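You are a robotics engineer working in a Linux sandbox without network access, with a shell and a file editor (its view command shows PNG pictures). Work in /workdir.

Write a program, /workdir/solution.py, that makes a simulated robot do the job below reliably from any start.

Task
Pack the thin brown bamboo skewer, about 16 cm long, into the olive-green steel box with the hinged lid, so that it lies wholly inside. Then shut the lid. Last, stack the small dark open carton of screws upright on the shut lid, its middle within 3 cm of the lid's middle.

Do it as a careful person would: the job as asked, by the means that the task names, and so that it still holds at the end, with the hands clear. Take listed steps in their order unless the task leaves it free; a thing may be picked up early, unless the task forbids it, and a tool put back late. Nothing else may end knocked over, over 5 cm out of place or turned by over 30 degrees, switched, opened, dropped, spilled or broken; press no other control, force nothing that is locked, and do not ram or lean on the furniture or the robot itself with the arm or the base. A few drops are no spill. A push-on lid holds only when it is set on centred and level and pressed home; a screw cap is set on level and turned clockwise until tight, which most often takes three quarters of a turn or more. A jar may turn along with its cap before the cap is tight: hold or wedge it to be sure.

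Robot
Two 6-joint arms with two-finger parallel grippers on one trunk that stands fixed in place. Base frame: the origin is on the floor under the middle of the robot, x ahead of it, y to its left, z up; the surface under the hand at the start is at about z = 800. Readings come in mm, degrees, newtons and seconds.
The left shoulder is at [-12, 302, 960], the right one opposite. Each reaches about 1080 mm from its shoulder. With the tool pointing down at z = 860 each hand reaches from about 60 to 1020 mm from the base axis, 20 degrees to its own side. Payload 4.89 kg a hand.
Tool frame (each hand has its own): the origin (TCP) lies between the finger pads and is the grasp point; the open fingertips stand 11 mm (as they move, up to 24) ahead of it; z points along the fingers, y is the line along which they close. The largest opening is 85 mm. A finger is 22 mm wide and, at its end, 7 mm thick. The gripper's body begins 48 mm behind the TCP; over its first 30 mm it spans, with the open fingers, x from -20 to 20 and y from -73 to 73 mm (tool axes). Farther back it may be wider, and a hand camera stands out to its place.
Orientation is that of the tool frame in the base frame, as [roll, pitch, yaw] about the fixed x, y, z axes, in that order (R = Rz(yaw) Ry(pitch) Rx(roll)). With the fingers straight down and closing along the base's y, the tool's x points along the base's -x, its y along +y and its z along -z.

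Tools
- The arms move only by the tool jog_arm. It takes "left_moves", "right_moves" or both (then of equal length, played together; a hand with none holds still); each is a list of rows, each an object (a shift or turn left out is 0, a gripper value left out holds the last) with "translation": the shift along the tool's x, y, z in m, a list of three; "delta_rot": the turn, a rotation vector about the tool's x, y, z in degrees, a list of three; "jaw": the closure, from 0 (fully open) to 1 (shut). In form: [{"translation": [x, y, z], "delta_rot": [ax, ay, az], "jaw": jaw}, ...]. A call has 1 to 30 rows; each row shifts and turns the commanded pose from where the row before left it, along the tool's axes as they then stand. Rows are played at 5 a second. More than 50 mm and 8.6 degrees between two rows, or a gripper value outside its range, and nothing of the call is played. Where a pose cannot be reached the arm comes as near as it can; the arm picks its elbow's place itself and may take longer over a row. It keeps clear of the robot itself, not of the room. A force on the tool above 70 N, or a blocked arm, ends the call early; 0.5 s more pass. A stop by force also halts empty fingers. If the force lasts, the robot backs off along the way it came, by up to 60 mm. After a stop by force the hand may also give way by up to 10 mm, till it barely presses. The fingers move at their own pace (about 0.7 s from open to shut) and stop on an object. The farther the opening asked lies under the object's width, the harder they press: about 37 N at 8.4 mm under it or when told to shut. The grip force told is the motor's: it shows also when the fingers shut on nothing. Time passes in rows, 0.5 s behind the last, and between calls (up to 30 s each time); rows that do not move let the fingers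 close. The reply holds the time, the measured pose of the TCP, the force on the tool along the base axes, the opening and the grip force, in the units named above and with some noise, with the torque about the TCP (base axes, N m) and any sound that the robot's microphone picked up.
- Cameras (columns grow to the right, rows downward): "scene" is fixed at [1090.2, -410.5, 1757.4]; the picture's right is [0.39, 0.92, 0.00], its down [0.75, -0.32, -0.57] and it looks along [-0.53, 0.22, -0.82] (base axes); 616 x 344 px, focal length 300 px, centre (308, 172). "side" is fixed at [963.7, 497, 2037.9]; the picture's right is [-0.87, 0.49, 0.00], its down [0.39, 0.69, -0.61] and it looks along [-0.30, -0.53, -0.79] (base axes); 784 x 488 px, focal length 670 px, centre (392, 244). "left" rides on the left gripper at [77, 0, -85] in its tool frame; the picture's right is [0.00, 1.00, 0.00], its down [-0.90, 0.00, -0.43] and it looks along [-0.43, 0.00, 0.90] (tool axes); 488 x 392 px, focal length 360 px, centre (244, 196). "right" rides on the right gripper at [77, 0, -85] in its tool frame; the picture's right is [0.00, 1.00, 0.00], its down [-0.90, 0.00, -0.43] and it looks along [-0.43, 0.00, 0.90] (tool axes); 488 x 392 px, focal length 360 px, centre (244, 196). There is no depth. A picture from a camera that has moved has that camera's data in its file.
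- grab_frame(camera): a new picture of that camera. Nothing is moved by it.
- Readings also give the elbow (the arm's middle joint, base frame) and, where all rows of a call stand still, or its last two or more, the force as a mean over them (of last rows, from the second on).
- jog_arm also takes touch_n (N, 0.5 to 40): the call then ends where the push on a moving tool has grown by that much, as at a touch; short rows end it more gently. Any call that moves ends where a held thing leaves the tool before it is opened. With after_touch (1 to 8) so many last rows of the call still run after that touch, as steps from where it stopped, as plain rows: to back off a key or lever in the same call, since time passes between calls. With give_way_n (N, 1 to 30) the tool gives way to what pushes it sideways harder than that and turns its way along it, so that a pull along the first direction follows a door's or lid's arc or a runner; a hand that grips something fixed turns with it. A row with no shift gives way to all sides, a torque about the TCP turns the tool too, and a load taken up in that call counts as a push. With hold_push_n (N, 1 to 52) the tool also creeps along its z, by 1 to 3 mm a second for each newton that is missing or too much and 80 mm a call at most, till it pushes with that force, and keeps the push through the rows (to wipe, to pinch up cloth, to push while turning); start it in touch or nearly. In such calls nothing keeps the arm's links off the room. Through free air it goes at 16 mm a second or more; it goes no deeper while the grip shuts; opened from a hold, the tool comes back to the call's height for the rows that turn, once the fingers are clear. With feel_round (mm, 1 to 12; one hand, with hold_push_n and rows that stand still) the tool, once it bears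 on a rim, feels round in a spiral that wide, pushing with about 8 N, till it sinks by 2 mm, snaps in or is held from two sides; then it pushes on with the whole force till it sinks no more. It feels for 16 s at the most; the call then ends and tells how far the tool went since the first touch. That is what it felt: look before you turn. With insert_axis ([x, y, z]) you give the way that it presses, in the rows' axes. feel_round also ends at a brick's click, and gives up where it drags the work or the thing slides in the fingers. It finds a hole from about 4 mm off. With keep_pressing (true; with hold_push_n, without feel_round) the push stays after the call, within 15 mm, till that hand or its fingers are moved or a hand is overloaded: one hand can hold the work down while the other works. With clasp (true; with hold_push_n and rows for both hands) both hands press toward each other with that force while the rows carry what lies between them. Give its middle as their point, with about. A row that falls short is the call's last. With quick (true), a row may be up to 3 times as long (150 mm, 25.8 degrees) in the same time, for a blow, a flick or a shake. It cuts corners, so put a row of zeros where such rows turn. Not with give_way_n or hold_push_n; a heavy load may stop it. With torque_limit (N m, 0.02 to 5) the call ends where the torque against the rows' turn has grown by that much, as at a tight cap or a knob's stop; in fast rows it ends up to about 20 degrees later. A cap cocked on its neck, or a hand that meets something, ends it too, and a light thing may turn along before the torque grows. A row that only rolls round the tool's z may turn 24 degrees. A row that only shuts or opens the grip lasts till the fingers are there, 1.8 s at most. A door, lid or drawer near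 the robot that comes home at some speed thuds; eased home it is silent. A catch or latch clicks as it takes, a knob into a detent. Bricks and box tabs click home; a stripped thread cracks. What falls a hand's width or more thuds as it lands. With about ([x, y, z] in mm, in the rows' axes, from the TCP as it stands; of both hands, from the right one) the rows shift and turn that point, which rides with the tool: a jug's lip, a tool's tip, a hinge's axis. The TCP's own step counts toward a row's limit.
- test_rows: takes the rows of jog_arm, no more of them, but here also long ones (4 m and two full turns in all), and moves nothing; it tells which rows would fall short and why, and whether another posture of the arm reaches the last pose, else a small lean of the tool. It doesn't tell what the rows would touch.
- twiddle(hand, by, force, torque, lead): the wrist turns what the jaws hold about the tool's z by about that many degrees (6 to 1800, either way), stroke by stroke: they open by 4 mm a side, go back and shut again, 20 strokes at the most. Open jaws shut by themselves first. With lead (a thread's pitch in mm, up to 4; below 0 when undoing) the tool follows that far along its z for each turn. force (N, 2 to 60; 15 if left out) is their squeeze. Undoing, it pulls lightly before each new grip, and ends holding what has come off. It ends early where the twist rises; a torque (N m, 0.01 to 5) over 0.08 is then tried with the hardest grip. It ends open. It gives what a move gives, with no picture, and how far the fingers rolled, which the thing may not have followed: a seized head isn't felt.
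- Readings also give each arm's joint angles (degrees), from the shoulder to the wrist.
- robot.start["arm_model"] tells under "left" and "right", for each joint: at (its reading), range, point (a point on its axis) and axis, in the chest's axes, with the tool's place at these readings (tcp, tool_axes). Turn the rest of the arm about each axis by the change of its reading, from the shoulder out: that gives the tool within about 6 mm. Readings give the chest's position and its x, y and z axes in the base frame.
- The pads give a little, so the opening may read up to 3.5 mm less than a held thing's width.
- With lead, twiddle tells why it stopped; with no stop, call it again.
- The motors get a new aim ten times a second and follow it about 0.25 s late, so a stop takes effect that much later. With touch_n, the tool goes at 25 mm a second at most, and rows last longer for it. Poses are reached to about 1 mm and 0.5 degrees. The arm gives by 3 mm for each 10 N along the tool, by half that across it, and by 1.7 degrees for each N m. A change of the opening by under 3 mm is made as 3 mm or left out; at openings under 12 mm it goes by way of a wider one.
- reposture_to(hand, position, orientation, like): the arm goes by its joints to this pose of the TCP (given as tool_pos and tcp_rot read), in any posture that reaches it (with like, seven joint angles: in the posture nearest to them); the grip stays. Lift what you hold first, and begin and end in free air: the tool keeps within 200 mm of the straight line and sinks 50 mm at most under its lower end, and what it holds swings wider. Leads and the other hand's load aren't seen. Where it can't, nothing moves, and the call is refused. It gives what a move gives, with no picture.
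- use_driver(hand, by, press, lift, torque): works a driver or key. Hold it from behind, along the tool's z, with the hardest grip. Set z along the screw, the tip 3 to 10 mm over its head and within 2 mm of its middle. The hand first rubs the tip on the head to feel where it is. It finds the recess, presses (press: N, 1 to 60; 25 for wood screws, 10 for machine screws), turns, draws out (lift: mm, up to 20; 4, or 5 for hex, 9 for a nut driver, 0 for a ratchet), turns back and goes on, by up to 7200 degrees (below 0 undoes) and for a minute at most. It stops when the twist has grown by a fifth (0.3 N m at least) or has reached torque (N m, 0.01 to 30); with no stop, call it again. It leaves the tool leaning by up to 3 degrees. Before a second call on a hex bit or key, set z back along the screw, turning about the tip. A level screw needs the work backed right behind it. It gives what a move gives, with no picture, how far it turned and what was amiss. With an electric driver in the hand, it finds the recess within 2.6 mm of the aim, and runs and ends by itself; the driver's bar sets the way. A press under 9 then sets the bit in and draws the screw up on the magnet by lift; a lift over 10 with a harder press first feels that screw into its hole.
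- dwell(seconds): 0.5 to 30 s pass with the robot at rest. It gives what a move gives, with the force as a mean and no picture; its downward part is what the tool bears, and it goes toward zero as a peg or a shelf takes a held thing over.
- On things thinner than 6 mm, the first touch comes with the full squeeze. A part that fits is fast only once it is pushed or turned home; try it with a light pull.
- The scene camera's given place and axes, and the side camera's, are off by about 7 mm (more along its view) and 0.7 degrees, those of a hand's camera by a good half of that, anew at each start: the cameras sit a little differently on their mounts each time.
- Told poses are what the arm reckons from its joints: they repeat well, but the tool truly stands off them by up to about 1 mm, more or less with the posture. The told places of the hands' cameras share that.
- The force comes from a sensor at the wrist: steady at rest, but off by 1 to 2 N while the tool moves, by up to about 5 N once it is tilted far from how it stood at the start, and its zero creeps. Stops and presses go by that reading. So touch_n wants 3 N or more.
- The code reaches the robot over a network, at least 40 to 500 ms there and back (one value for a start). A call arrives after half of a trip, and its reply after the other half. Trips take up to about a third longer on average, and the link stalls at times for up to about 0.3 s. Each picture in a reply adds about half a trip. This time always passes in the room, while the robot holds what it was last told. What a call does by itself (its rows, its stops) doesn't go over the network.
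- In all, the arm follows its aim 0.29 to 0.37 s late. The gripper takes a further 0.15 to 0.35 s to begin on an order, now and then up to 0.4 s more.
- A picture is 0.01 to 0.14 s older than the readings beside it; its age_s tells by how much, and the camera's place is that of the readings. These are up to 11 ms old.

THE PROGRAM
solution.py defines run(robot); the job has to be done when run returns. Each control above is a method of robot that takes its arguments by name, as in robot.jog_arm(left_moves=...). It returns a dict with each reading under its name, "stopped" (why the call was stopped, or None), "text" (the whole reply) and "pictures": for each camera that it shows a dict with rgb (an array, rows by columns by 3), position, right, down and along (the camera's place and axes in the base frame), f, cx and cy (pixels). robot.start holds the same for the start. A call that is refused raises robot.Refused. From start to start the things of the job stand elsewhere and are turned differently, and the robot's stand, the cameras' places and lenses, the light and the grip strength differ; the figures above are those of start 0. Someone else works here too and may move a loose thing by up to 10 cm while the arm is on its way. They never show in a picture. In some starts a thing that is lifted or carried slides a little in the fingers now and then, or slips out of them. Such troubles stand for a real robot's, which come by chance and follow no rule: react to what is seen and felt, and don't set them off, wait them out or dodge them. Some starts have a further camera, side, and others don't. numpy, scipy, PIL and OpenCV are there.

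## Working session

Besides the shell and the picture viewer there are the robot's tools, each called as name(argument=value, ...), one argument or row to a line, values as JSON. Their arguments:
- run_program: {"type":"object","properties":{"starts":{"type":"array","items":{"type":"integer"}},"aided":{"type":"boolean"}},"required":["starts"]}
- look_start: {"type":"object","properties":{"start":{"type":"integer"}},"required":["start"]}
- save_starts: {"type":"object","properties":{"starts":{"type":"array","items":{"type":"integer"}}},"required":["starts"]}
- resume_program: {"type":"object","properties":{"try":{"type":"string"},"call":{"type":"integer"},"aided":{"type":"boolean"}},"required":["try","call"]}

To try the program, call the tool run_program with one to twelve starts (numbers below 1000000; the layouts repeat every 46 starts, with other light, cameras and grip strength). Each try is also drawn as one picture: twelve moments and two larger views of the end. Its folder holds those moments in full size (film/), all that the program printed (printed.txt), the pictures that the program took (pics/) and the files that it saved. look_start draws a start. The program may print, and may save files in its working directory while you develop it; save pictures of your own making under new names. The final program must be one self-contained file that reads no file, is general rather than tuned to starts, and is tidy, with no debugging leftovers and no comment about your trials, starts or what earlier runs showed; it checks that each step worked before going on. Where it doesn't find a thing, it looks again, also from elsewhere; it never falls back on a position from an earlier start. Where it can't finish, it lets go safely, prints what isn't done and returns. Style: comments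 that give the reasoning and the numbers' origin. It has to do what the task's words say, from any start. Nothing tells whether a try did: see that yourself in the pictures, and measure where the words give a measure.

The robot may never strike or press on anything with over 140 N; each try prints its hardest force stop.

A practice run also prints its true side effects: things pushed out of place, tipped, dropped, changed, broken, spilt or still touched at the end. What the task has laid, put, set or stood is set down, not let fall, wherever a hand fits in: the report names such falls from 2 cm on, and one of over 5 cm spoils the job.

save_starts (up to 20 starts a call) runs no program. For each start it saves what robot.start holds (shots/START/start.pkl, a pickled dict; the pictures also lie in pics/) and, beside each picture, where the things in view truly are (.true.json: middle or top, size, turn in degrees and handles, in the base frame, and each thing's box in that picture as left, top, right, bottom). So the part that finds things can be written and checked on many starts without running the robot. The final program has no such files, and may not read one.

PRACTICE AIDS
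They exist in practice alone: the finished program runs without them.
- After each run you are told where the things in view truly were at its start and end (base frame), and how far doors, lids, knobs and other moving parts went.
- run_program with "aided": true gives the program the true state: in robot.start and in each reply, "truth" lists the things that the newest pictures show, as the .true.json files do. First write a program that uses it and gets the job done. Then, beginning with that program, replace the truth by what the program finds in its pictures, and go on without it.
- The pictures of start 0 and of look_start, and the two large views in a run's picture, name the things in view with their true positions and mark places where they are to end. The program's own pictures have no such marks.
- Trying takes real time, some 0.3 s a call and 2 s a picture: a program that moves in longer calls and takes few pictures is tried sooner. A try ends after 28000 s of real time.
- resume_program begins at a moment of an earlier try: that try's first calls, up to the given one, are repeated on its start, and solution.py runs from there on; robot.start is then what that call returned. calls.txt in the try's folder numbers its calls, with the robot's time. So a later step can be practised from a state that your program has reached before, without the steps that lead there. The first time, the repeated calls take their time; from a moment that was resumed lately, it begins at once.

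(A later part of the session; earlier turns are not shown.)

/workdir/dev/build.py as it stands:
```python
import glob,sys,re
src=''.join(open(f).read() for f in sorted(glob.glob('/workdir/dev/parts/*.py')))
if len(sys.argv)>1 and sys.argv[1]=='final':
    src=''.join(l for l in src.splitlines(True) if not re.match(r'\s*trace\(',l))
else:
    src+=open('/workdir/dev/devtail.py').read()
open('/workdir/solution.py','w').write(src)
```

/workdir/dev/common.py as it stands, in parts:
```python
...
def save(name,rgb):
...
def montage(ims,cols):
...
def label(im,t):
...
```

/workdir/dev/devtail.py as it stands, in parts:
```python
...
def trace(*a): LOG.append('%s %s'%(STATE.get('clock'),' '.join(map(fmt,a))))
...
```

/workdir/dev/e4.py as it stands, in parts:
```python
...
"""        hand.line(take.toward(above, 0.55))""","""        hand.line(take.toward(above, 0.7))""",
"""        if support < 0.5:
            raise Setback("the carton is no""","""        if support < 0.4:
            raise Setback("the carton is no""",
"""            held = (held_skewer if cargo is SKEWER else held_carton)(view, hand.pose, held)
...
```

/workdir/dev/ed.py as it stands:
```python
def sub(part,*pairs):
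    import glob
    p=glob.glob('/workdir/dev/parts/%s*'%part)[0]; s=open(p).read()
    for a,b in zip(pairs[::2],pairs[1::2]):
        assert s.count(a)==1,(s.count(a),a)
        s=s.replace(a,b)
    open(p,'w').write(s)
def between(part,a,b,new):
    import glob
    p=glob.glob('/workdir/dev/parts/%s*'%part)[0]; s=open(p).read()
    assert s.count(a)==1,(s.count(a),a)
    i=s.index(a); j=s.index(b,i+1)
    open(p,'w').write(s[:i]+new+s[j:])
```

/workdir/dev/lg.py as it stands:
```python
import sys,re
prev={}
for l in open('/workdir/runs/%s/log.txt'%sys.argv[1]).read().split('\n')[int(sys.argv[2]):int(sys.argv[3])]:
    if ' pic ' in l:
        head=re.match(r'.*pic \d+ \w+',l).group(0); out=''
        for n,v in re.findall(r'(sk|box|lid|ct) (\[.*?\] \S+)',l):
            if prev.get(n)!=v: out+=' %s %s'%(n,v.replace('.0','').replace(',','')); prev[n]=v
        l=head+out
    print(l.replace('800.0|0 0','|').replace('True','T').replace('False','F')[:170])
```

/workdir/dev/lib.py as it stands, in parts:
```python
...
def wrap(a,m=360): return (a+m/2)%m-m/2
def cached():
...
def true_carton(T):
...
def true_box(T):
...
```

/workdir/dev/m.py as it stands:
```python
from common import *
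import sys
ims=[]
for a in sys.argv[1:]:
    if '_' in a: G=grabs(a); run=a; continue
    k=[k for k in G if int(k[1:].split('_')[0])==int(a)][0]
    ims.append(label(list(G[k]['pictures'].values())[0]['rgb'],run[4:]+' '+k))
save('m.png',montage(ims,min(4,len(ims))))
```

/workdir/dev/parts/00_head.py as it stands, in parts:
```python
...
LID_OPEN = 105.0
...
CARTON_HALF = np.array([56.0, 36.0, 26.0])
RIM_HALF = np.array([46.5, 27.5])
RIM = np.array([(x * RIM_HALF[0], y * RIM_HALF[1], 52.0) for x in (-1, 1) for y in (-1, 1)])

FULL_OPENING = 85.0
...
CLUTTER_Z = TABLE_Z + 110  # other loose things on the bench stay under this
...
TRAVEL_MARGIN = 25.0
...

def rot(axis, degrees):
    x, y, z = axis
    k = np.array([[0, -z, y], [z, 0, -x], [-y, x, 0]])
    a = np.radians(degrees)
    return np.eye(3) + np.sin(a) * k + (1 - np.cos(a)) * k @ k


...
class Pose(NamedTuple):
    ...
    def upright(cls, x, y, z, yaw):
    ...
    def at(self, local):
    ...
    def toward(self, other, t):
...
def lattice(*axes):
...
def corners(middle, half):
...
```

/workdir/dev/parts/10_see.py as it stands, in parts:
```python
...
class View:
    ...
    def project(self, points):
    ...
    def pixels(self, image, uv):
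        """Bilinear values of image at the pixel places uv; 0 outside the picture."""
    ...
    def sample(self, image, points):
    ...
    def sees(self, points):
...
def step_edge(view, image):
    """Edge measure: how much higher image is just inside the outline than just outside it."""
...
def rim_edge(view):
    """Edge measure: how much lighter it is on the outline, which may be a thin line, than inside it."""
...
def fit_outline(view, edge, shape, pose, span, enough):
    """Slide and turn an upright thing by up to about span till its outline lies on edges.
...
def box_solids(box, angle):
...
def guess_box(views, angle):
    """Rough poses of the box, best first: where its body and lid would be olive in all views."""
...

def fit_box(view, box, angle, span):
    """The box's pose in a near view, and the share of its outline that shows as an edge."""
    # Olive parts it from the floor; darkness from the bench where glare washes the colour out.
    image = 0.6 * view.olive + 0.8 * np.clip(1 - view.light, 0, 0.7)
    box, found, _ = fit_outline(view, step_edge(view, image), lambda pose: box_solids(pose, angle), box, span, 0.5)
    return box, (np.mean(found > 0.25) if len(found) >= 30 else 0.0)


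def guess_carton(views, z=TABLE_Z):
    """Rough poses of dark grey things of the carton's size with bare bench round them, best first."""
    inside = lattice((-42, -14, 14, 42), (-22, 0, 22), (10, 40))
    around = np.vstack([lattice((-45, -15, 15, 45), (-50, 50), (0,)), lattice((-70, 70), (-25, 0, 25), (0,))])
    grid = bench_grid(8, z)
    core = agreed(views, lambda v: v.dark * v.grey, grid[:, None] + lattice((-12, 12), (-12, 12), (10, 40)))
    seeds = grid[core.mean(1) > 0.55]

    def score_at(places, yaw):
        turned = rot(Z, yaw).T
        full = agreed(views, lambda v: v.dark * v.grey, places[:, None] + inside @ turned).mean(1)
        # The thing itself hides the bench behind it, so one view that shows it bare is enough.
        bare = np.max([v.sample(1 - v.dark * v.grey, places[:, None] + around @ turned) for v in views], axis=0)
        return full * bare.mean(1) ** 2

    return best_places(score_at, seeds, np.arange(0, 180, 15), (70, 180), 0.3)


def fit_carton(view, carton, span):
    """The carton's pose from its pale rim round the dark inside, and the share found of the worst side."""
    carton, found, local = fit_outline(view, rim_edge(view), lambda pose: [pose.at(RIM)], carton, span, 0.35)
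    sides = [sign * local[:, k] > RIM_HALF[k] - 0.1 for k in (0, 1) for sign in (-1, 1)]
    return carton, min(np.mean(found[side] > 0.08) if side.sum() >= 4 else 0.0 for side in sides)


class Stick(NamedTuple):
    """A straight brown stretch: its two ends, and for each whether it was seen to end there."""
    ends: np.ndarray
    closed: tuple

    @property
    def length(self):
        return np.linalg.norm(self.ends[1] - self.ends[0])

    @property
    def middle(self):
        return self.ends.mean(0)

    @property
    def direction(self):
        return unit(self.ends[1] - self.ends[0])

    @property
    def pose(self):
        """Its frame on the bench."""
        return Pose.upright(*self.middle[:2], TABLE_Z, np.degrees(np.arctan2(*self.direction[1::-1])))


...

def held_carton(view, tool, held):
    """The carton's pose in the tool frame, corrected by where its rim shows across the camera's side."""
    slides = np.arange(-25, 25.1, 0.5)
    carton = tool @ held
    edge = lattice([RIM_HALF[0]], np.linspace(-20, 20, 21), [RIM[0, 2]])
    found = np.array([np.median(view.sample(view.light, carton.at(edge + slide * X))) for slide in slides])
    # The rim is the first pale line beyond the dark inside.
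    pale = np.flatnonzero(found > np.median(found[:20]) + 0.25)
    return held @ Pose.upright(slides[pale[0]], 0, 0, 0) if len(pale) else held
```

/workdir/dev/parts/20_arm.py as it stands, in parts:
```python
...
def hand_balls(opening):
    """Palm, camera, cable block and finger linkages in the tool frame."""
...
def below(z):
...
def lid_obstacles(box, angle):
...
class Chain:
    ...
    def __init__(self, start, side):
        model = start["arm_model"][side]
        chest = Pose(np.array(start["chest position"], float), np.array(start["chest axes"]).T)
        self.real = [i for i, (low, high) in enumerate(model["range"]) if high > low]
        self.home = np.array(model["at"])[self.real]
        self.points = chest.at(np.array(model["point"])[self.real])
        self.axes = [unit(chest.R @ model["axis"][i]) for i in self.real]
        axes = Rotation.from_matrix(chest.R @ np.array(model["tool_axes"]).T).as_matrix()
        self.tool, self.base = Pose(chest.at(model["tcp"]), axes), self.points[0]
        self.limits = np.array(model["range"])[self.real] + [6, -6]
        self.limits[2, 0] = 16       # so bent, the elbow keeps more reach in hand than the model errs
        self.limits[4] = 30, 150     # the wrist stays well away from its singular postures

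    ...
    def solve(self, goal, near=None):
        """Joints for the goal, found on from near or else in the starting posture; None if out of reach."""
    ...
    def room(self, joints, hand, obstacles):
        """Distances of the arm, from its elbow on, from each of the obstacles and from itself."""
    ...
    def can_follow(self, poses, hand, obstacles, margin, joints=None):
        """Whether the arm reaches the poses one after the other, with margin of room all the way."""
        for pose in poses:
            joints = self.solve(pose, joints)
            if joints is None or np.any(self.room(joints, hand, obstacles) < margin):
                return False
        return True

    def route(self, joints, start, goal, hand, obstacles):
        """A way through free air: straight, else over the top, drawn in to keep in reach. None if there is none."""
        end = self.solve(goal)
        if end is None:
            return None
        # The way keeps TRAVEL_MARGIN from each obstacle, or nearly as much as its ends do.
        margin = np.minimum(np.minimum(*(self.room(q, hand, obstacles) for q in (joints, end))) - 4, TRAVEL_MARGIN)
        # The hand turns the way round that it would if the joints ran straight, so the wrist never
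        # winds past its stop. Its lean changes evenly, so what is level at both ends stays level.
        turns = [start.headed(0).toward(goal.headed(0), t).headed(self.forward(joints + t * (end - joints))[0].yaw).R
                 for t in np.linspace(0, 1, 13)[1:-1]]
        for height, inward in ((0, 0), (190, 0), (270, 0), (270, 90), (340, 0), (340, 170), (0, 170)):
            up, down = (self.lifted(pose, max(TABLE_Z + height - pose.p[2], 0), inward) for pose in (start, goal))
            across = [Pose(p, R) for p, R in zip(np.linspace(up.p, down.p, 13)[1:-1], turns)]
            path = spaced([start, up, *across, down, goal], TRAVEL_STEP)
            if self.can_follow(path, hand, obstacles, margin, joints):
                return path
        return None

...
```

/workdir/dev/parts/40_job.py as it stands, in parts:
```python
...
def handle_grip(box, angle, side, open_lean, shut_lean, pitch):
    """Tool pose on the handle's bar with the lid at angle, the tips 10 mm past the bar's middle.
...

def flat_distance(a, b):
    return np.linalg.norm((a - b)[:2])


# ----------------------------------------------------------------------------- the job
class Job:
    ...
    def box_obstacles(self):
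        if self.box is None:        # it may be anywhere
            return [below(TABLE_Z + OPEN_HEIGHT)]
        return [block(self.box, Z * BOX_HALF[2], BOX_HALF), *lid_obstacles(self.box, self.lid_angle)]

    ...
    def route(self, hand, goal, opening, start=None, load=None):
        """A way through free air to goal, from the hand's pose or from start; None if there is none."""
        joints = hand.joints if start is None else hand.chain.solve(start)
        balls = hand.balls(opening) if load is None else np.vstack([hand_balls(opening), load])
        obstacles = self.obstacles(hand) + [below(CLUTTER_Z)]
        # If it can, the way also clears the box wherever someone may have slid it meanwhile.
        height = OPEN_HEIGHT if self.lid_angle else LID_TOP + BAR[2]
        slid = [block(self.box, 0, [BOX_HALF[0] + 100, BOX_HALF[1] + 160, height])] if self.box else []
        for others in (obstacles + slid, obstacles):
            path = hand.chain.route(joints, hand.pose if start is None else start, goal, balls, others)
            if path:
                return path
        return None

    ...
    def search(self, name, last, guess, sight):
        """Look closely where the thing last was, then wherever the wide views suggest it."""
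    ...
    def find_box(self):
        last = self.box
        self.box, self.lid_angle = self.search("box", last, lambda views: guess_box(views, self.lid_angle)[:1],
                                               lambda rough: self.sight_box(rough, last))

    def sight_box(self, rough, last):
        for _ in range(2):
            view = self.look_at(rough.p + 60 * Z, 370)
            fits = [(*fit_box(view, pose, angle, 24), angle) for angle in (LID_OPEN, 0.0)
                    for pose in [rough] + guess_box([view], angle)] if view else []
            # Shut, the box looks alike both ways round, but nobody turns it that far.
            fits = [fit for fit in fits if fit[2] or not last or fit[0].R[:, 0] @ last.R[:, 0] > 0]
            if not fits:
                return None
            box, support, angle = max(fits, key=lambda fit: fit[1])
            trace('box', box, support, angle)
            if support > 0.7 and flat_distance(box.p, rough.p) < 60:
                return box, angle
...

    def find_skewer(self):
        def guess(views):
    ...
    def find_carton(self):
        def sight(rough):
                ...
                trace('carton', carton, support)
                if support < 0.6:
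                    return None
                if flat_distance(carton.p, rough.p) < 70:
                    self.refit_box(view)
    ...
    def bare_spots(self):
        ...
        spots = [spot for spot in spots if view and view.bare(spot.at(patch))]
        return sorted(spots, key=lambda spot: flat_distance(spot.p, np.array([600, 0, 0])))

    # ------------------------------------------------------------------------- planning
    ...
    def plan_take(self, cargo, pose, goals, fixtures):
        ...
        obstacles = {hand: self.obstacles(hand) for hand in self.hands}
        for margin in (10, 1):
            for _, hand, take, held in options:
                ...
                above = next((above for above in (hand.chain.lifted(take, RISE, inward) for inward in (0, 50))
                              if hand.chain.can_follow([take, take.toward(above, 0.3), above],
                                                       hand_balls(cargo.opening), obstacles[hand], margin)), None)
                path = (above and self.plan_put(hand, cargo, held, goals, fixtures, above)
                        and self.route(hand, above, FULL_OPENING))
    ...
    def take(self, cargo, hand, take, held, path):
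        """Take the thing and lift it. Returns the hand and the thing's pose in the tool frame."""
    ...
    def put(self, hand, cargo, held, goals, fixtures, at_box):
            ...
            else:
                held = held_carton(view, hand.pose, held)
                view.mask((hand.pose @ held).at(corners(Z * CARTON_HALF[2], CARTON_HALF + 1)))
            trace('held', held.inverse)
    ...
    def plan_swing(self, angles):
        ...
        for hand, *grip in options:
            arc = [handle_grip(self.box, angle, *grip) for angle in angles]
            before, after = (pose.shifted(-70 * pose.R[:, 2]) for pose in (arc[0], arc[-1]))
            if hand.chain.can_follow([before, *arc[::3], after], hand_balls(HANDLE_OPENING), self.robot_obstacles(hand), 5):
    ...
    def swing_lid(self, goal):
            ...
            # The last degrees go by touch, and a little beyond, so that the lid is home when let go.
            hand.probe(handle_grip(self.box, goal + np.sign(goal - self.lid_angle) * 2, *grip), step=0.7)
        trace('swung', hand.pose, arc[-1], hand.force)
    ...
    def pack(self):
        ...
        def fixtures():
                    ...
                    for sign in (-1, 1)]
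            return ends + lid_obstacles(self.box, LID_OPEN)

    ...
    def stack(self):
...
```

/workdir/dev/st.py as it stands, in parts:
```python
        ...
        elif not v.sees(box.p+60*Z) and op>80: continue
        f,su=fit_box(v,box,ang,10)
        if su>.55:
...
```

View /workdir/out/m.png

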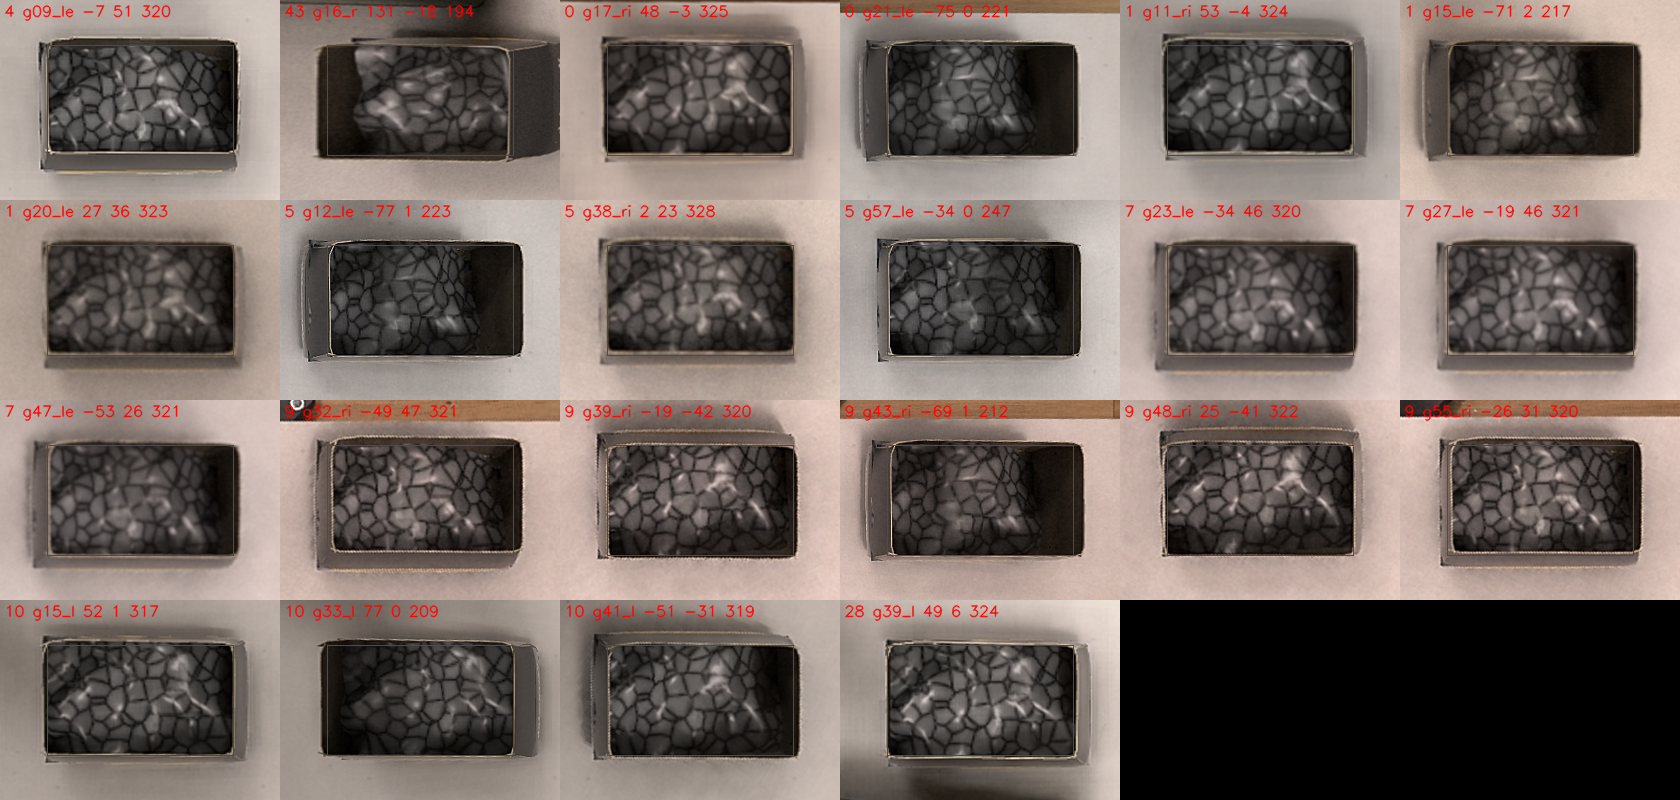

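```bash
cd /workdir/dev; cat > q.py <<'EOF'
from lib import *
import sys
rng=np.random.default_rng(0)
P=[];N=[]
for name,pic,tool,op,v,T in cached():
    if op<83: continue
    c=true_carton(T) if 'box of wood screws' in T else None
    if c and v.sees(c.at(RIM)).all() and np.linalg.norm(v.camera.p-c.p)<520: P.append((name,v,c))
    N+=[(name,v,g) for g in guess_carton([v]) if c is None or np.linalg.norm((g.p-c.p)[:2])>60]
print(len(P),len(N))
pickle.dump(0,open('/dev/null','wb'))
def run(RH,RZ,mk,enough,thr):
    R=np.array([(x*RH[0],y*RH[1],RZ) for x in(-1,1) for y in(-1,1)])
    def fit(v,c,span):
        c,found,local=fit_outline(v,mk(v),lambda p:[p.at(R)],c,span,enough)
        sides=[s*local[:,k]>RH[k]-.1 for k in(0,1) for s in(-1,1)]
        inside=v.sample(v.dark*v.grey,c.at(lattice(np.linspace(-42,42,15),np.linspace(-23,23,9),[RZ]))).mean()
        return c,min(np.mean(found[s]>thr) if s.sum()>=4 else 0 for s in sides),inside
    rng=np.random.default_rng(0); E=[]
    for name,v,c in P:
        f,su,ins=fit(v,c@Pose.upright(*rng.uniform(-10,10,2),0,rng.uniform(-8,8)),20); E.append([*c.local(f.p)[:2],wrap(f.yaw-c.yaw),su,ins])
    E=np.array(E); F=np.array([fit(v,g,20)[1:] for name,v,g in N])
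    print(' mean',E[:,:3].mean(0).round(1),'sd',E[:,:3].std(0).round(1),'max',abs(E[:,:3]).max(0).round(1),'sup',np.percentile(E[:,3],[0,3,10,50]).round(2),'ins',np.percentile(E[:,4],[0,10]).round(2),
      'neg',np.sort(F[:,0])[-3:].round(2),np.sort(F[F[:,1]>.75,0])[-3:].round(2))
    return E
def logrim(w,a,b):
  def mk(v):
    L=np.log(v.light+.05)
    def m(uv,n,gap):
        line=np.max([v.pixels(L,uv+k*w*gap*n) for k in(-1,-.5,0,.5,1)],axis=0)
        return line-v.pixels(L,uv-(a*gap+b)*n)
    return m
  return mk
def logstep(v): return step_edge(v,-np.log(v.light+.05))
if __name__=='__main__':
  run((46.5,27.5),52,rim_edge,.35,.08)
  run((47,28),55,rim_edge,.35,.08)
  run((47,28),55,logrim(.6,1.3,1),.7,.25)
  run((47,28),55,logrim(.6,1.3,1),1.0,.25)
  run((46.5,27.5),55,logstep,.7,.25)
  run((46.5,27.5),55,logstep,1.2,.25)
EOF
time python3 q.py
```

```text
118 740
 mean [ 1.8 -0.3  0.3] sd [2.3 2.  0.9] max [7.8 9.  2.8] sup [0.   0.06 0.14 0.45] ins [0.49 0.75] neg [0.69 0.71 0.75] [0.56 0.56 0.57]
 mean [ 0.7 -1.   0.4] sd [1.1 1.1 0.3] max [3.8 3.8 1.7] sup [0.   0.67 0.74 0.96] ins [0.47 0.74] neg [0.67 0.69 0.75] [0.5  0.56 0.62]
 mean [ 0.8 -1.   0.2] sd [1.1 1.1 0.5] max [4.6 3.7 2. ] sup [0.   0.6  0.69 0.92] ins [0.47 0.74] neg [0.57 0.57 0.6 ] [0.47 0.57 0.57]
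 mean [ 0.8 -1.   0.3] sd [1.1 1.1 0.3] max [4.6 3.5 1.5] sup [0.   0.55 0.68 0.92] ins [0.47 0.74] neg [0.56 0.57 0.67] [0.44 0.47 0.57]
 mean [ 1.2 -1.   0.3] sd [3.  1.1 0.3] max [29.7  3.5  1.3] sup [0.   0.08 0.27 0.72] ins [0.47 0.74] neg [0.5  0.5  0.62] [0.43 0.5  0.5 ]
 mean [ 0.9 -1.   0.3] sd [1.3 1.1 0.2] max [8.2 3.4 1.3] sup [0.   0.08 0.22 0.72] ins [0.47 0.74] neg [0.5 0.5 0.5] [0.43 0.5  0.5 ]
real	0m52.964s
user	0m50.345s
sys	0m3.267s
```

```bash
cd /workdir/dev; cat > e9.py <<'EOF'
from ed import *
sub('00',"np.array([46.5, 27.5])","np.array([47.0, 28.0])","RIM_HALF[1], 52.0)","RIM_HALF[1], 55.0)")
EOF
python3 e9.py; cat > q.py <<'EOF'
from lib import *
P=[];N=[]
for name,pic,tool,op,v,T in cached():
    if op<83: continue
    v.rgb=pic['rgb']
    c=true_carton(T) if 'box of wood screws' in T else None
    if c and v.sees(c.at(RIM)).all() and np.linalg.norm(v.camera.p-c.p)<520: P.append((name,v,c))
    N+=[(name,v,g) for g in guess_carton([v]) if c is None or np.linalg.norm((g.p-c.p)[:2])>60]
def feats(v,c):
    c,found,local=fit_outline(v,rim_edge(v),lambda p:[p.at(RIM)],c,20,.35)
    sides=[s*local[:,k]>RIM_HALF[k]-.1 for k in(0,1) for s in(-1,1)]
    pts=c.at(lattice(np.linspace(-43,43,29),np.linspace(-24,24,17),[55]))
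    L=v.sample(v.light,pts); 
    band=c.at([(x,y,55) for x,y in lattice(np.arange(-44,45,2),np.arange(-25,26,2)) if abs(x)>42 or abs(y)>23])
    B=v.sample(v.light,band)
    return c,[min(np.mean(found[s]>.08) if s.sum()>=4 else 0 for s in sides),np.mean(found>.08) if len(found) else 0,np.percentile(L,90),np.median(L),np.percentile(B,90),v.sample(v.grey,pts).mean()]
g=np.stack(np.broadcast_arrays(np.arange(-70,70,.5)[None,:],np.arange(-50,50,.5)[:,None],55.),-1)
def im(name,v,c,f): return label(cv2.remap(v.rgb,v.project(c.at(g)).astype(np.float32),None,cv2.INTER_CUBIC),name[5:12]+' '+' '.join('%d'%(100*x) for x in f))
FP=[(n,v,*feats(v,c)) for n,v,c in P]; FN=[(n,v,*feats(v,c)) for n,v,c in N]
A=np.array([f[3] for f in FP]); print(np.percentile(A,[0,2,10,50,90,98,100],axis=0).round(2))
ims=[im(*f) for f in sorted(FP,key=lambda f:f[3][0])[:6]]+[im(*f) for f in sorted(FP,key=lambda f:-f[3][4])[:6]]+[im(*f) for f in sorted(FN,key=lambda f:-f[3][0])[:18]]
save('m.png',montage(ims,6))
EOF
python3 q.py
```

```text
[[0.   0.64 0.4  0.2  0.29 0.53]
 [0.59 0.86 0.41 0.21 0.3  0.72]
 [0.76 0.92 0.45 0.22 0.31 0.75]
 [0.96 0.99 0.52 0.3  0.36 0.93]
 [1.   1.   0.55 0.34 0.42 0.99]
 [1.   1.   0.58 0.36 0.44 1.  ]
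 [1.   1.   0.61 0.37 0.47 1.  ]]
```

View /workdir/out/m.png

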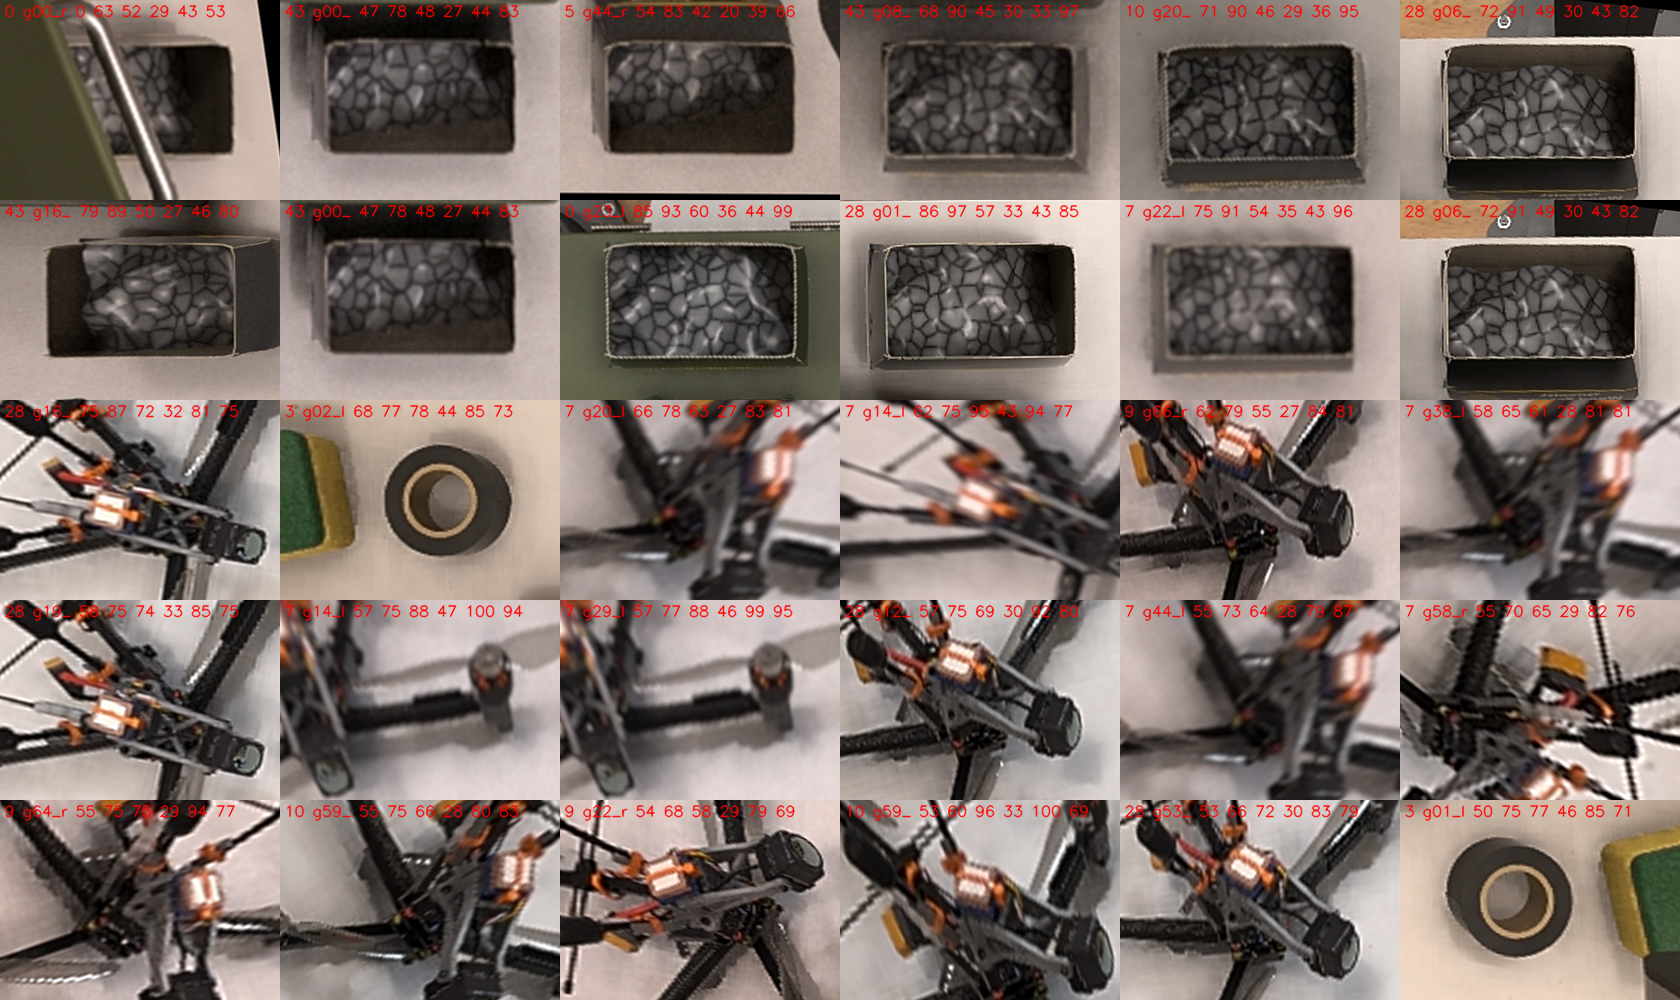

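```bash
cd /workdir/dev; python3 lg.py 014_start0 0 32; python3 lg.py 014_start10 0 40 | tail -18;  python3 lg.py 014_start7 0 22
```

```text
7.2   pic 0 right sk [946 -134 802] -51 box [526 -63 842] 159 lid [496 -141 949] 105 ct [487 -240 826] -90
7.2 box (525.5 -62.8 | 159.6) 0.96 105.00
10.0   pic 1 right
10.0 sticks [[(947.9 -136.9 | -50.4) 141 [T T]]]
10.0 take right (915.0 -97.1 825.9|180 -9 -50.4) (-51.7 0.0 25.9|180 -9 0.0)
17.1   pic 2 right
17.1 last [[(936.2 -121.1 | -50.5) 116.00 [T F]]]
26.6 width 4.00
37.4   pic 3 right sk [530 -66 1042] 160
37.4 held (-51.7 0.0 25.9|180 -9 0.0)
37.4 refit (527.7 -64.0 | 159.7) 0.98
47.2 touch (576.9 -82.2 830.3|180 -9 159.8) (576.2 -81.9 829.9|180 -9 159.7)
56.5   pic 4 right sk [533 -66 806] 160 lid [497 -141 949] 105
56.5 sticks [[(530.7 -65.0 | -19.9) 153 [T T]]]
58.3   pic 5 right
58.3 box (524.9 -62.5 | 159.3) 0.93 105.00
58.3 swing right [1 30 0 0]
60.8   pic 6 right
60.8 refit (522.6 -60.8 | 159.2) 0.95
60.8    test every row is in reach
66.7 width 8.10 [ 4.3 -2.6 -0.7]
79.4 swung (537.4 -22.2 929.4|-180 0 159.0) (536.8 -23.4 932.5|180 0 159.2) [ 0.6 -1.  -0.9]
85.2   pic 7 right sk [533 -63 806] 160 box [527 -61 842] 159 lid [527 -59 890] -0
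85.2 box (525.1 -60.2 | 159.6) 0.97 0.00
88.0   pic 8 right
88.0 carton (485.8 -240.8 | 90.3) 0.86
88.0 refit (527.9 -60.0 | 159.3) 1.00
88.0 take right (485.8 -240.8 830.0|180 0 90.3) (0.0 0.0 30.0|180 0 0.0)
92.4   pic 9 right
92.4 last (485.8 -240.3 | 89.6) 0.62
100.4 width 71.90
107.3   pic 10 right ct [489 -62 1017] -21
101.4 touch (636.4 223.9 829.9|180 0 -82.1) (636.3 224.1 828.8|180 0 -82.0)
112.7   pic 8 right sk [629 279 806] 98
112.7 sticks [[(625.2 280.3 | 98.1) 152 [T T]] [(426.3 305.7 | -89.5) 141 [F T]]]
125.9   pic 9 left
125.9 box (630.3 282.6 | -82.8) 1.00 105.00
125.9 swing left [1 22 0 0]
129.9   pic 10 left
129.9 refit (627.8 281.5 | -82.3) 0.95
129.9    test every row is in reach
138.2 width 8.00 [-0.4  0.7  0.6]
150.3 swung (589.1 276.3 935.0|180 -0 -82.0) (588.1 276.1 932.5|180 0 -82.3) [ 1.4 -0.5 -2.1]
151.9    !! [heard: thud] None
156.7   pic 11 left sk [627 278 806] 99 box [628 280 842] -82 lid [625 280 890] -0
156.7 box (627.6 281.9 | -81.9) 1.00 0.00
160.4   pic 12 left
160.4 carton (588.2 -4.9 | 90.4) 0.64
160.4 refit (627.6 285.2 | -81.3) 0.00
160.4 take left (588.2 -4.9 830.0|180 0 90.4) (0.0 0.0 30.0|180 0 0.0)
5.6   pic 0 left sk [946 -84 802] -51 box [601 36 842] 64 lid [527 73 949] 105 ct [618 -205 826] -90
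5.6 box (604.6 36.0 | 64.2) 0.92 105.00
8.3   pic 1 left
8.3 sticks [[(956.4 -87.6 | -50.0) 146 [T T]]]
11.4   pic 2 left
11.4 relay (760.0 0.0 | 60.0)
11.4 take left (920.7 -45.1 826.4|180 -18 -50.0) (-55.5 0.0 26.4|180 -18 0.0)
18.8   pic 3 left
18.8 last [[(941.8 -74.7 | -50.3) 130.00 [T F]]]
29.0 width 4.00
32.8    !! [] stopped in row 10 (left hand): the held thing left the tool; the commanded pose is now the measured one
44.7   pic 4 left sk [913 -67 802] -49
44.7 box (601.2 35.6 | 63.7) 1.00 105.00
48.9   pic 5 left
48.9 sticks [[(923.3 -74.5 | -48.9) 146 [T T]]]
48.9 take left (889.4 -35.6 825.9|180 -9 -48.9) (-51.7 0.0 25.9|180 -9 0.0)
57.0   pic 6 left
57.0 last [[(906.6 -56.0 | -49.0) 120.00 [T F]]]
66.3 width 4.00
79.3   pic 7 left sk [596 24 1041] 63
79.3 held (-51.7 0.0 25.9|180 -9 0.0)
79.3 refit (602.0 36.6 | 63.6) 0.93
```

```bash
cd /workdir/dev; python3 lg.py 014_start0 32 60 | cut -c1-120; python3 m.py 014_start0 10 12 14 16
```

```text
107.3 held (-17.5 0.0 30.0|180 0 0.0)
107.3 refit (527.9 -60.0 | 159.3) 0.00
116.8   pic 11 left sk [533 -63 806] 160 box [527 -61 842] 159 lid [527 -59 890] -0 ct [401 -621 1224] -31
116.8 box (524.8 -62.2 | 159.2) 0.99 0.00
127.4   pic 12 right ct [484 -66 1017] -20
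127.4 held (-17.5 0.0 30.0|180 0 0.0)
127.4 refit (524.8 -62.2 | 159.2) 0.00
137.9   pic 13 left ct [402 -619 1226] -30
137.9 box (524.8 -62.2 | 159.4) 1.00 0.00
148.5   pic 14 right ct [487 -66 1018] -20
148.5 held (-17.5 0.0 30.0|180 0 0.0)
148.5 refit (524.8 -62.2 | 159.4) 0.00
159.7   pic 15 left ct [399 -620 1225] -31
159.7 box (524.8 -62.1 | 159.3) 1.00 0.00
182.7   pic 16 right ct [487 -241 826] -90
182.7 box (526.1 -60.9 | 159.1) 0.99 0.00
186.7   pic 17 right
186.7 carton (486.1 -239.8 | 90.3) 1.00
186.7 refit (530.0 -58.7 | 159.4) 1.00
186.7 take right (486.1 -239.8 830.0|180 0 -89.7) (0.0 0.0 30.0|180 0 0.0)
190.1   pic 18 right
190.1 last (487.4 -239.9 | -89.9) 0.29
197.7   pic 19 right
197.7 box (525.5 -60.2 | 159.4) 0.96 0.00
205.2   pic 20 right
205.2 carton (485.0 -239.8 | 90.1) 0.96
205.2 refit (525.5 -56.7 | 158.7) 1.00
205.2 take left (485.0 -239.8 830.0|180 0 90.1) (0.0 0.0 30.0|180 0 0.0)
```

View /workdir/out/m.png

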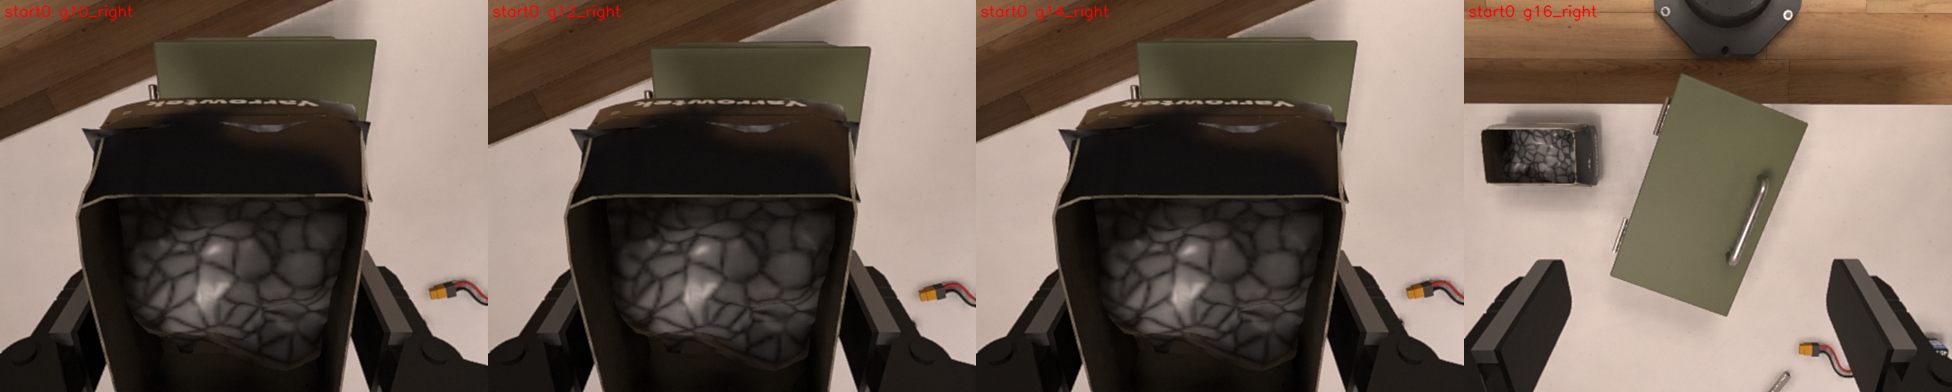

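```bash
cd /workdir/dev; cat > e10.py <<'EOF'
from ed import *
import re
between('10','def fit_carton(','class Stick(','''def fit_carton(view, carton, span):
    """The carton's pose from its pale rim round the dark inside, and the share found of the worst side."""
    carton, found, local = fit_outline(view, rim_edge(view), lambda pose: [pose.at(RIM)], carton, span, 0.35)
    # Just inside the rim it is dark all round, under half the bench's light. Ragged dark things have
    # edges everywhere too, but the bench shows through them.
    inside = lattice(np.arange(-44, 45, 2), np.arange(-25, 26, 2), [RIM[0, 2]])
    border = inside[np.any(np.abs(inside[:, :2]) > RIM_HALF - 5, axis=1)]
    if np.percentile(view.sample(view.light, carton.at(border)), 90) > 0.62:
        return carton, 0.0
    sides = [sign * local[:, k] > RIM_HALF[k] - 0.1 for k in (0, 1) for sign in (-1, 1)]
    return carton, min(np.mean(found[side] > 0.08) if side.sum() >= 4 else 0.0 for side in sides)


''')
p='/workdir/dev/parts/10_see.py'; s=open(p).read(); s=s[:s.index('def held_carton')]; open(p,'w').write(s)
sub('20',"""        self.limits[2, 0] = 16 ""","""        self.limits[1, 0] = -40      # leaning back farther, the elbow would come near the trunk
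        self.limits[2, 0] = 16 """,
'''        for pose in poses:
            joints = self.solve(pose, joints)
            if joints is None or np.any(self.room(joints, hand, obstacles) < margin):
''','''        for pose, least in zip(poses, np.broadcast_to(margin, (len(poses), len(obstacles) + 2))):
            joints = self.solve(pose, joints)
            if joints is None or np.any(self.room(joints, hand, obstacles) < least):
''',
'''        # The way keeps TRAVEL_MARGIN from each obstacle, or nearly as much as its ends do.
        margin = np.minimum(np.minimum(*(self.room(q, hand, obstacles) for q in (joints, end))) - 4, TRAVEL_MARGIN)
''','''        # The way keeps TRAVEL_MARGIN from each obstacle. Where an end has less, it has to gain room as it
        # leaves that end sideways, since the arm cuts corners.
        ends = [(pose.p, self.room(q, hand, obstacles) - 4) for pose, q in ((start, joints), (goal, end))]
        gain = np.r_[np.full(len(obstacles), 0.15), 0, 0]
''',
'''            if self.can_follow(path, hand, obstacles, margin, joints):
''','''            margins = [room + np.outer([flat_distance(pose.p, p) for pose in path], gain) for p, room in ends]
            if self.can_follow(path, hand, obstacles, np.minimum(np.minimum(*margins), TRAVEL_MARGIN), joints):
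''')
sub('40','''def flat_distance(a, b):
    return np.linalg.norm((a - b)[:2])


''','')
sub('00','''def rot(axis''','''def flat_distance(a, b):
    return np.linalg.norm((a - b)[:2])


def rot(axis''')
sub('40',"""                held = held_carton(view, hand.pose, held)
""","",
"""        obstacles = self.obstacles(hand) + [below(CLUTTER_Z)]
        # If it can""","""        if not hand.chain.can_follow([goal], balls, self.obstacles(hand), 5):
            return None
        obstacles = self.obstacles(hand) + [below(CLUTTER_Z)]
        # If it can""",
"for margin in (10, 1):","for margin in (12, 5):",
"""                              if hand.chain.can_follow([take, take.toward(above, 0.3), above],
                                                       hand_balls(cargo.opening), obstacles[hand], margin)), None)
""","""                              if hand.chain.can_follow([take], hand_balls(cargo.opening), obstacles[hand], margin)
                              and hand.chain.can_follow([take.toward(above, t) for t in (0.3, 0.65, 1)],
                                                        hand_balls(FULL_OPENING), obstacles[hand], margin)), None)
""",
"""        return sorted(spots, key=lambda spot: flat_distance(spot.p, np.array([600, 0, 0])))
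""","""        return sorted(spots, key=lambda spot: flat_distance(spot.p, 600 * X)
                      + 3 * max(260 - flat_distance(spot.p, self.box.p), 0))
""",
"*grip), step=0.7)","*grip), 10, step=0.7)",
"""                if support < 0.6:
                    return None
                if flat_distance(carton.p, rough.p) < 70:""","""                if support < 0.5:
                    return None
                if flat_distance(carton.p, rough.p) < 70:""")
EOF
python3 e10.py; cat > q.py <<'EOF'
from lib import *
for name,pic,tool,op,v,T in cached():
    if 'battery box lid' not in T: continue
    a=T['battery box lid']['now']; b=true_box(T)
    if a<50 or not v.sees(b.p+60*Z) or op<83 or np.linalg.norm(v.camera.p-b.p)>560: continue
    r=[fit_box(v,b,x,12)[1] for x in (105,101,97,93,89)]
    if a<104 or r[0]<.88 or max(r)>r[0]+.02: print(name,a,np.round(r,2))
EOF
python3 q.py; python3 feas2.py | awk -F'|' '{print substr($1,1,3) $2 $3 $4 $5}' | grep -v "pitch 0 along 57.*, 30, 0, 0.*pitch 0 along 0 z 30"
```

```text
start43 g00_left 105.0 [0.82 0.46 0.48 0.52 0.39]
start43 g07_right 105.0 [0.82 0.53 0.49 0.37 0.34]
start6 g06_right 94.7 [0.78 0.8  0.82 0.74 0.69]
start6 g09_right 94.7 [0.64 0.56 0.64 0.58 0.48]
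start6 g10_right 94.7 [0.84 0.84 0.86 0.97 0.76]
start6 g11_right 94.7 [0.98 0.98 0.98 0.98 0.98]
start6 g14_right 96.2 [0.95 0.99 0.95 0.91 0.88]
start6 g15_right 96.2 [0.8  0.75 0.8  0.78 0.78]
start6 g17_left 94.0 [0.52 0.55 0.64 1.   0.5 ]
start6 g18_left 94.0 [0.74 0.74 0.75 0.96 0.69]
start6 g20_left 94.0 [0.7  0.72 0.76 1.   0.76]
start6 g22_left 90.8 [0.83 0.8  0.89 0.81 0.8 ]
start6 g24_left 90.3 [0.76 0.76 0.81 0.82 0.74]
start6 g26_right 90.3 [0.82 0.81 0.8  0.83 1.  ]
start10 g00_left 105.0 [0.71 0.66 0.6  0.55 0.54]
start28 g01_left 105.0 [0.61 0.6  0.63 0.63 0.61]
3 [ NONE  l[-1, 30, 0, 0]  r pitch 0 along 0 z 30  0.7
4 [ l pitch 0 along 57 z 24  l[1, 30, 0, 30]  l pitch 0 along 0 z 30  0.5
6 [ NONE  l[1, 30, 0, 15]  r pitch 0 along 0 z 30  0.7
7 [ NONE  r[1, 30, 0, 0]  r pitch 0 along 0 z 30  0.7
10  NONE  l[1, 22, 0, 0]  l pitch 0 along 0 z 30  0.9
13  r pitch 9 along -51 z 25  l[1, 30, 0, 0]  l pitch 0 along 0 z 30  0.5
15  NONE  l[-1, 30, 0, 0]  r pitch 0 along 0 z 30  0.7
19  r pitch 0 along 57 z 24  l[-1, 30, 0, 15]  l pitch 0 along 0 z 30  0.3
20  NONE  r[1, 30, 0, -15]  r pitch 0 along 0 z 30  0.8
21  NONE  r[1, 30, 0, 0]  r pitch 0 along 0 z 30  0.7
27  NONE  l[1, 30, 0, 0]  l pitch 0 along 0 z 30  0.9
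28  r pitch 0 along 57 z 24  l[1, 30, 0, 15]  NONE  0.7
29  r pitch 0 along 57 z 24  l[-1, 30, 0, 15]  r pitch 0 along 0 z 30  0.5
33  r pitch 9 along -51 z 25  l[1, 30, 0, 0]  r pitch 0 along 0 z 30  0.3
40  l pitch 0 along 57 z 24  l[-1, 30, 0, 30]  l pitch 0 along 0 z 30  0.5
42  NONE  l[1, 30, 0, 15]  l pitch 0 along 0 z 30  0.8
43  r pitch 0 along 57 z 24  l[1, 30, 0, 0]  NONE  0.6
44  NONE  r[1, 30, 0, -15]  r pitch 0 along 0 z 30  0.7
```

```bash
cd /workdir/dev; cat > e11.py <<'EOF'
from ed import *
between('10','def fit_box(','def guess_carton(','''class BoxFit(NamedTuple):
    pose: Pose
    lid_angle: float
    support: float      # the share of the outline that shows as an edge


def fit_box(view, box, angle, span):
    """Fit the box, known to about span, to a near view; its lid is shut or open as angle says."""
    # Olive parts it from the floor; darkness from the bench where glare washes the colour out.
    edge = step_edge(view, 0.6 * view.olive + 0.8 * np.clip(1 - view.light, 0, 0.7))

    def fit(lid_angle):
        pose, found, _ = fit_outline(view, edge, lambda pose: box_solids(pose, lid_angle), box, span, 0.5)
        return BoxFit(pose, lid_angle, np.mean(found > 0.25) if len(found) >= 30 else 0.0)

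    plain = fit(angle)
    if not angle or not 0.4 < plain.support < 0.85:
        return plain
    # Near upright the hinge's friction holds the lid, so it needn't be at its stop.
    other = max(map(fit, LID_OPEN - np.arange(0, 17, 4)), key=lambda option: option.support)
    return other if other.support > plain.support + 0.15 else plain


''')
between('40','''            fits = [(*fit_box(view''','''    def find_skewer''','''            fits = [fit_box(view, pose, angle, 24) for angle in (LID_OPEN, 0.0)
                    for pose in [rough] + guess_box([view], angle)] if view else []
            # Shut, the box looks alike both ways round, but nobody turns it that far.
            fits = [fit for fit in fits if fit.lid_angle or not last or fit.pose.R[:, 0] @ last.R[:, 0] > 0]
            if not fits:
                return None
            fit = max(fits, key=lambda option: option.support)
            trace('box', fit.pose, fit.support, fit.lid_angle)
            if fit.support > 0.7 and flat_distance(fit.pose.p, rough.p) < 60:
                return fit
            rough = fit.pose
        return None

    def refit_box(self, view):
        """Correct the box's pose from a view just before touching it; False if it has been moved."""
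        fit = fit_box(view, self.box, self.lid_angle, 10)
        trace('refit', fit.pose, fit.support, fit.lid_angle)
        if fit.support < 0.6 or flat_distance(fit.pose.p, self.box.p) > 10:
            return False
        self.box, self.lid_angle, _ = fit
        return True

''')
sub('40','''        self.box, self.lid_angle = self.search("box", last, lambda views: guess_box(views, self.lid_angle)[:1],
                                               lambda rough: self.sight_box(rough, last))''','''        self.box, self.lid_angle, _ = self.search("box", last, lambda views: guess_box(views, self.lid_angle)[:1],
                                                  lambda rough: self.sight_box(rough, last))''',
'''        arc = [handle_grip(self.box, angle, *grip) for angle in angles]
        if not hand.can''','''        arc = [handle_grip(self.box, angle, *grip) for angle in np.linspace(self.lid_angle, goal, len(angles))]
        if not hand.can''',
"lid_obstacles(self.box, LID_OPEN)","lid_obstacles(self.box, self.lid_angle)")
EOF
python3 e11.py; python3 build.py; sed -i 's/f,su=fit_box(v,box,ang,10)/f,_,su=fit_box(v,box,ang,10)/' st.py ov2.py
```

```text
(no output)
```

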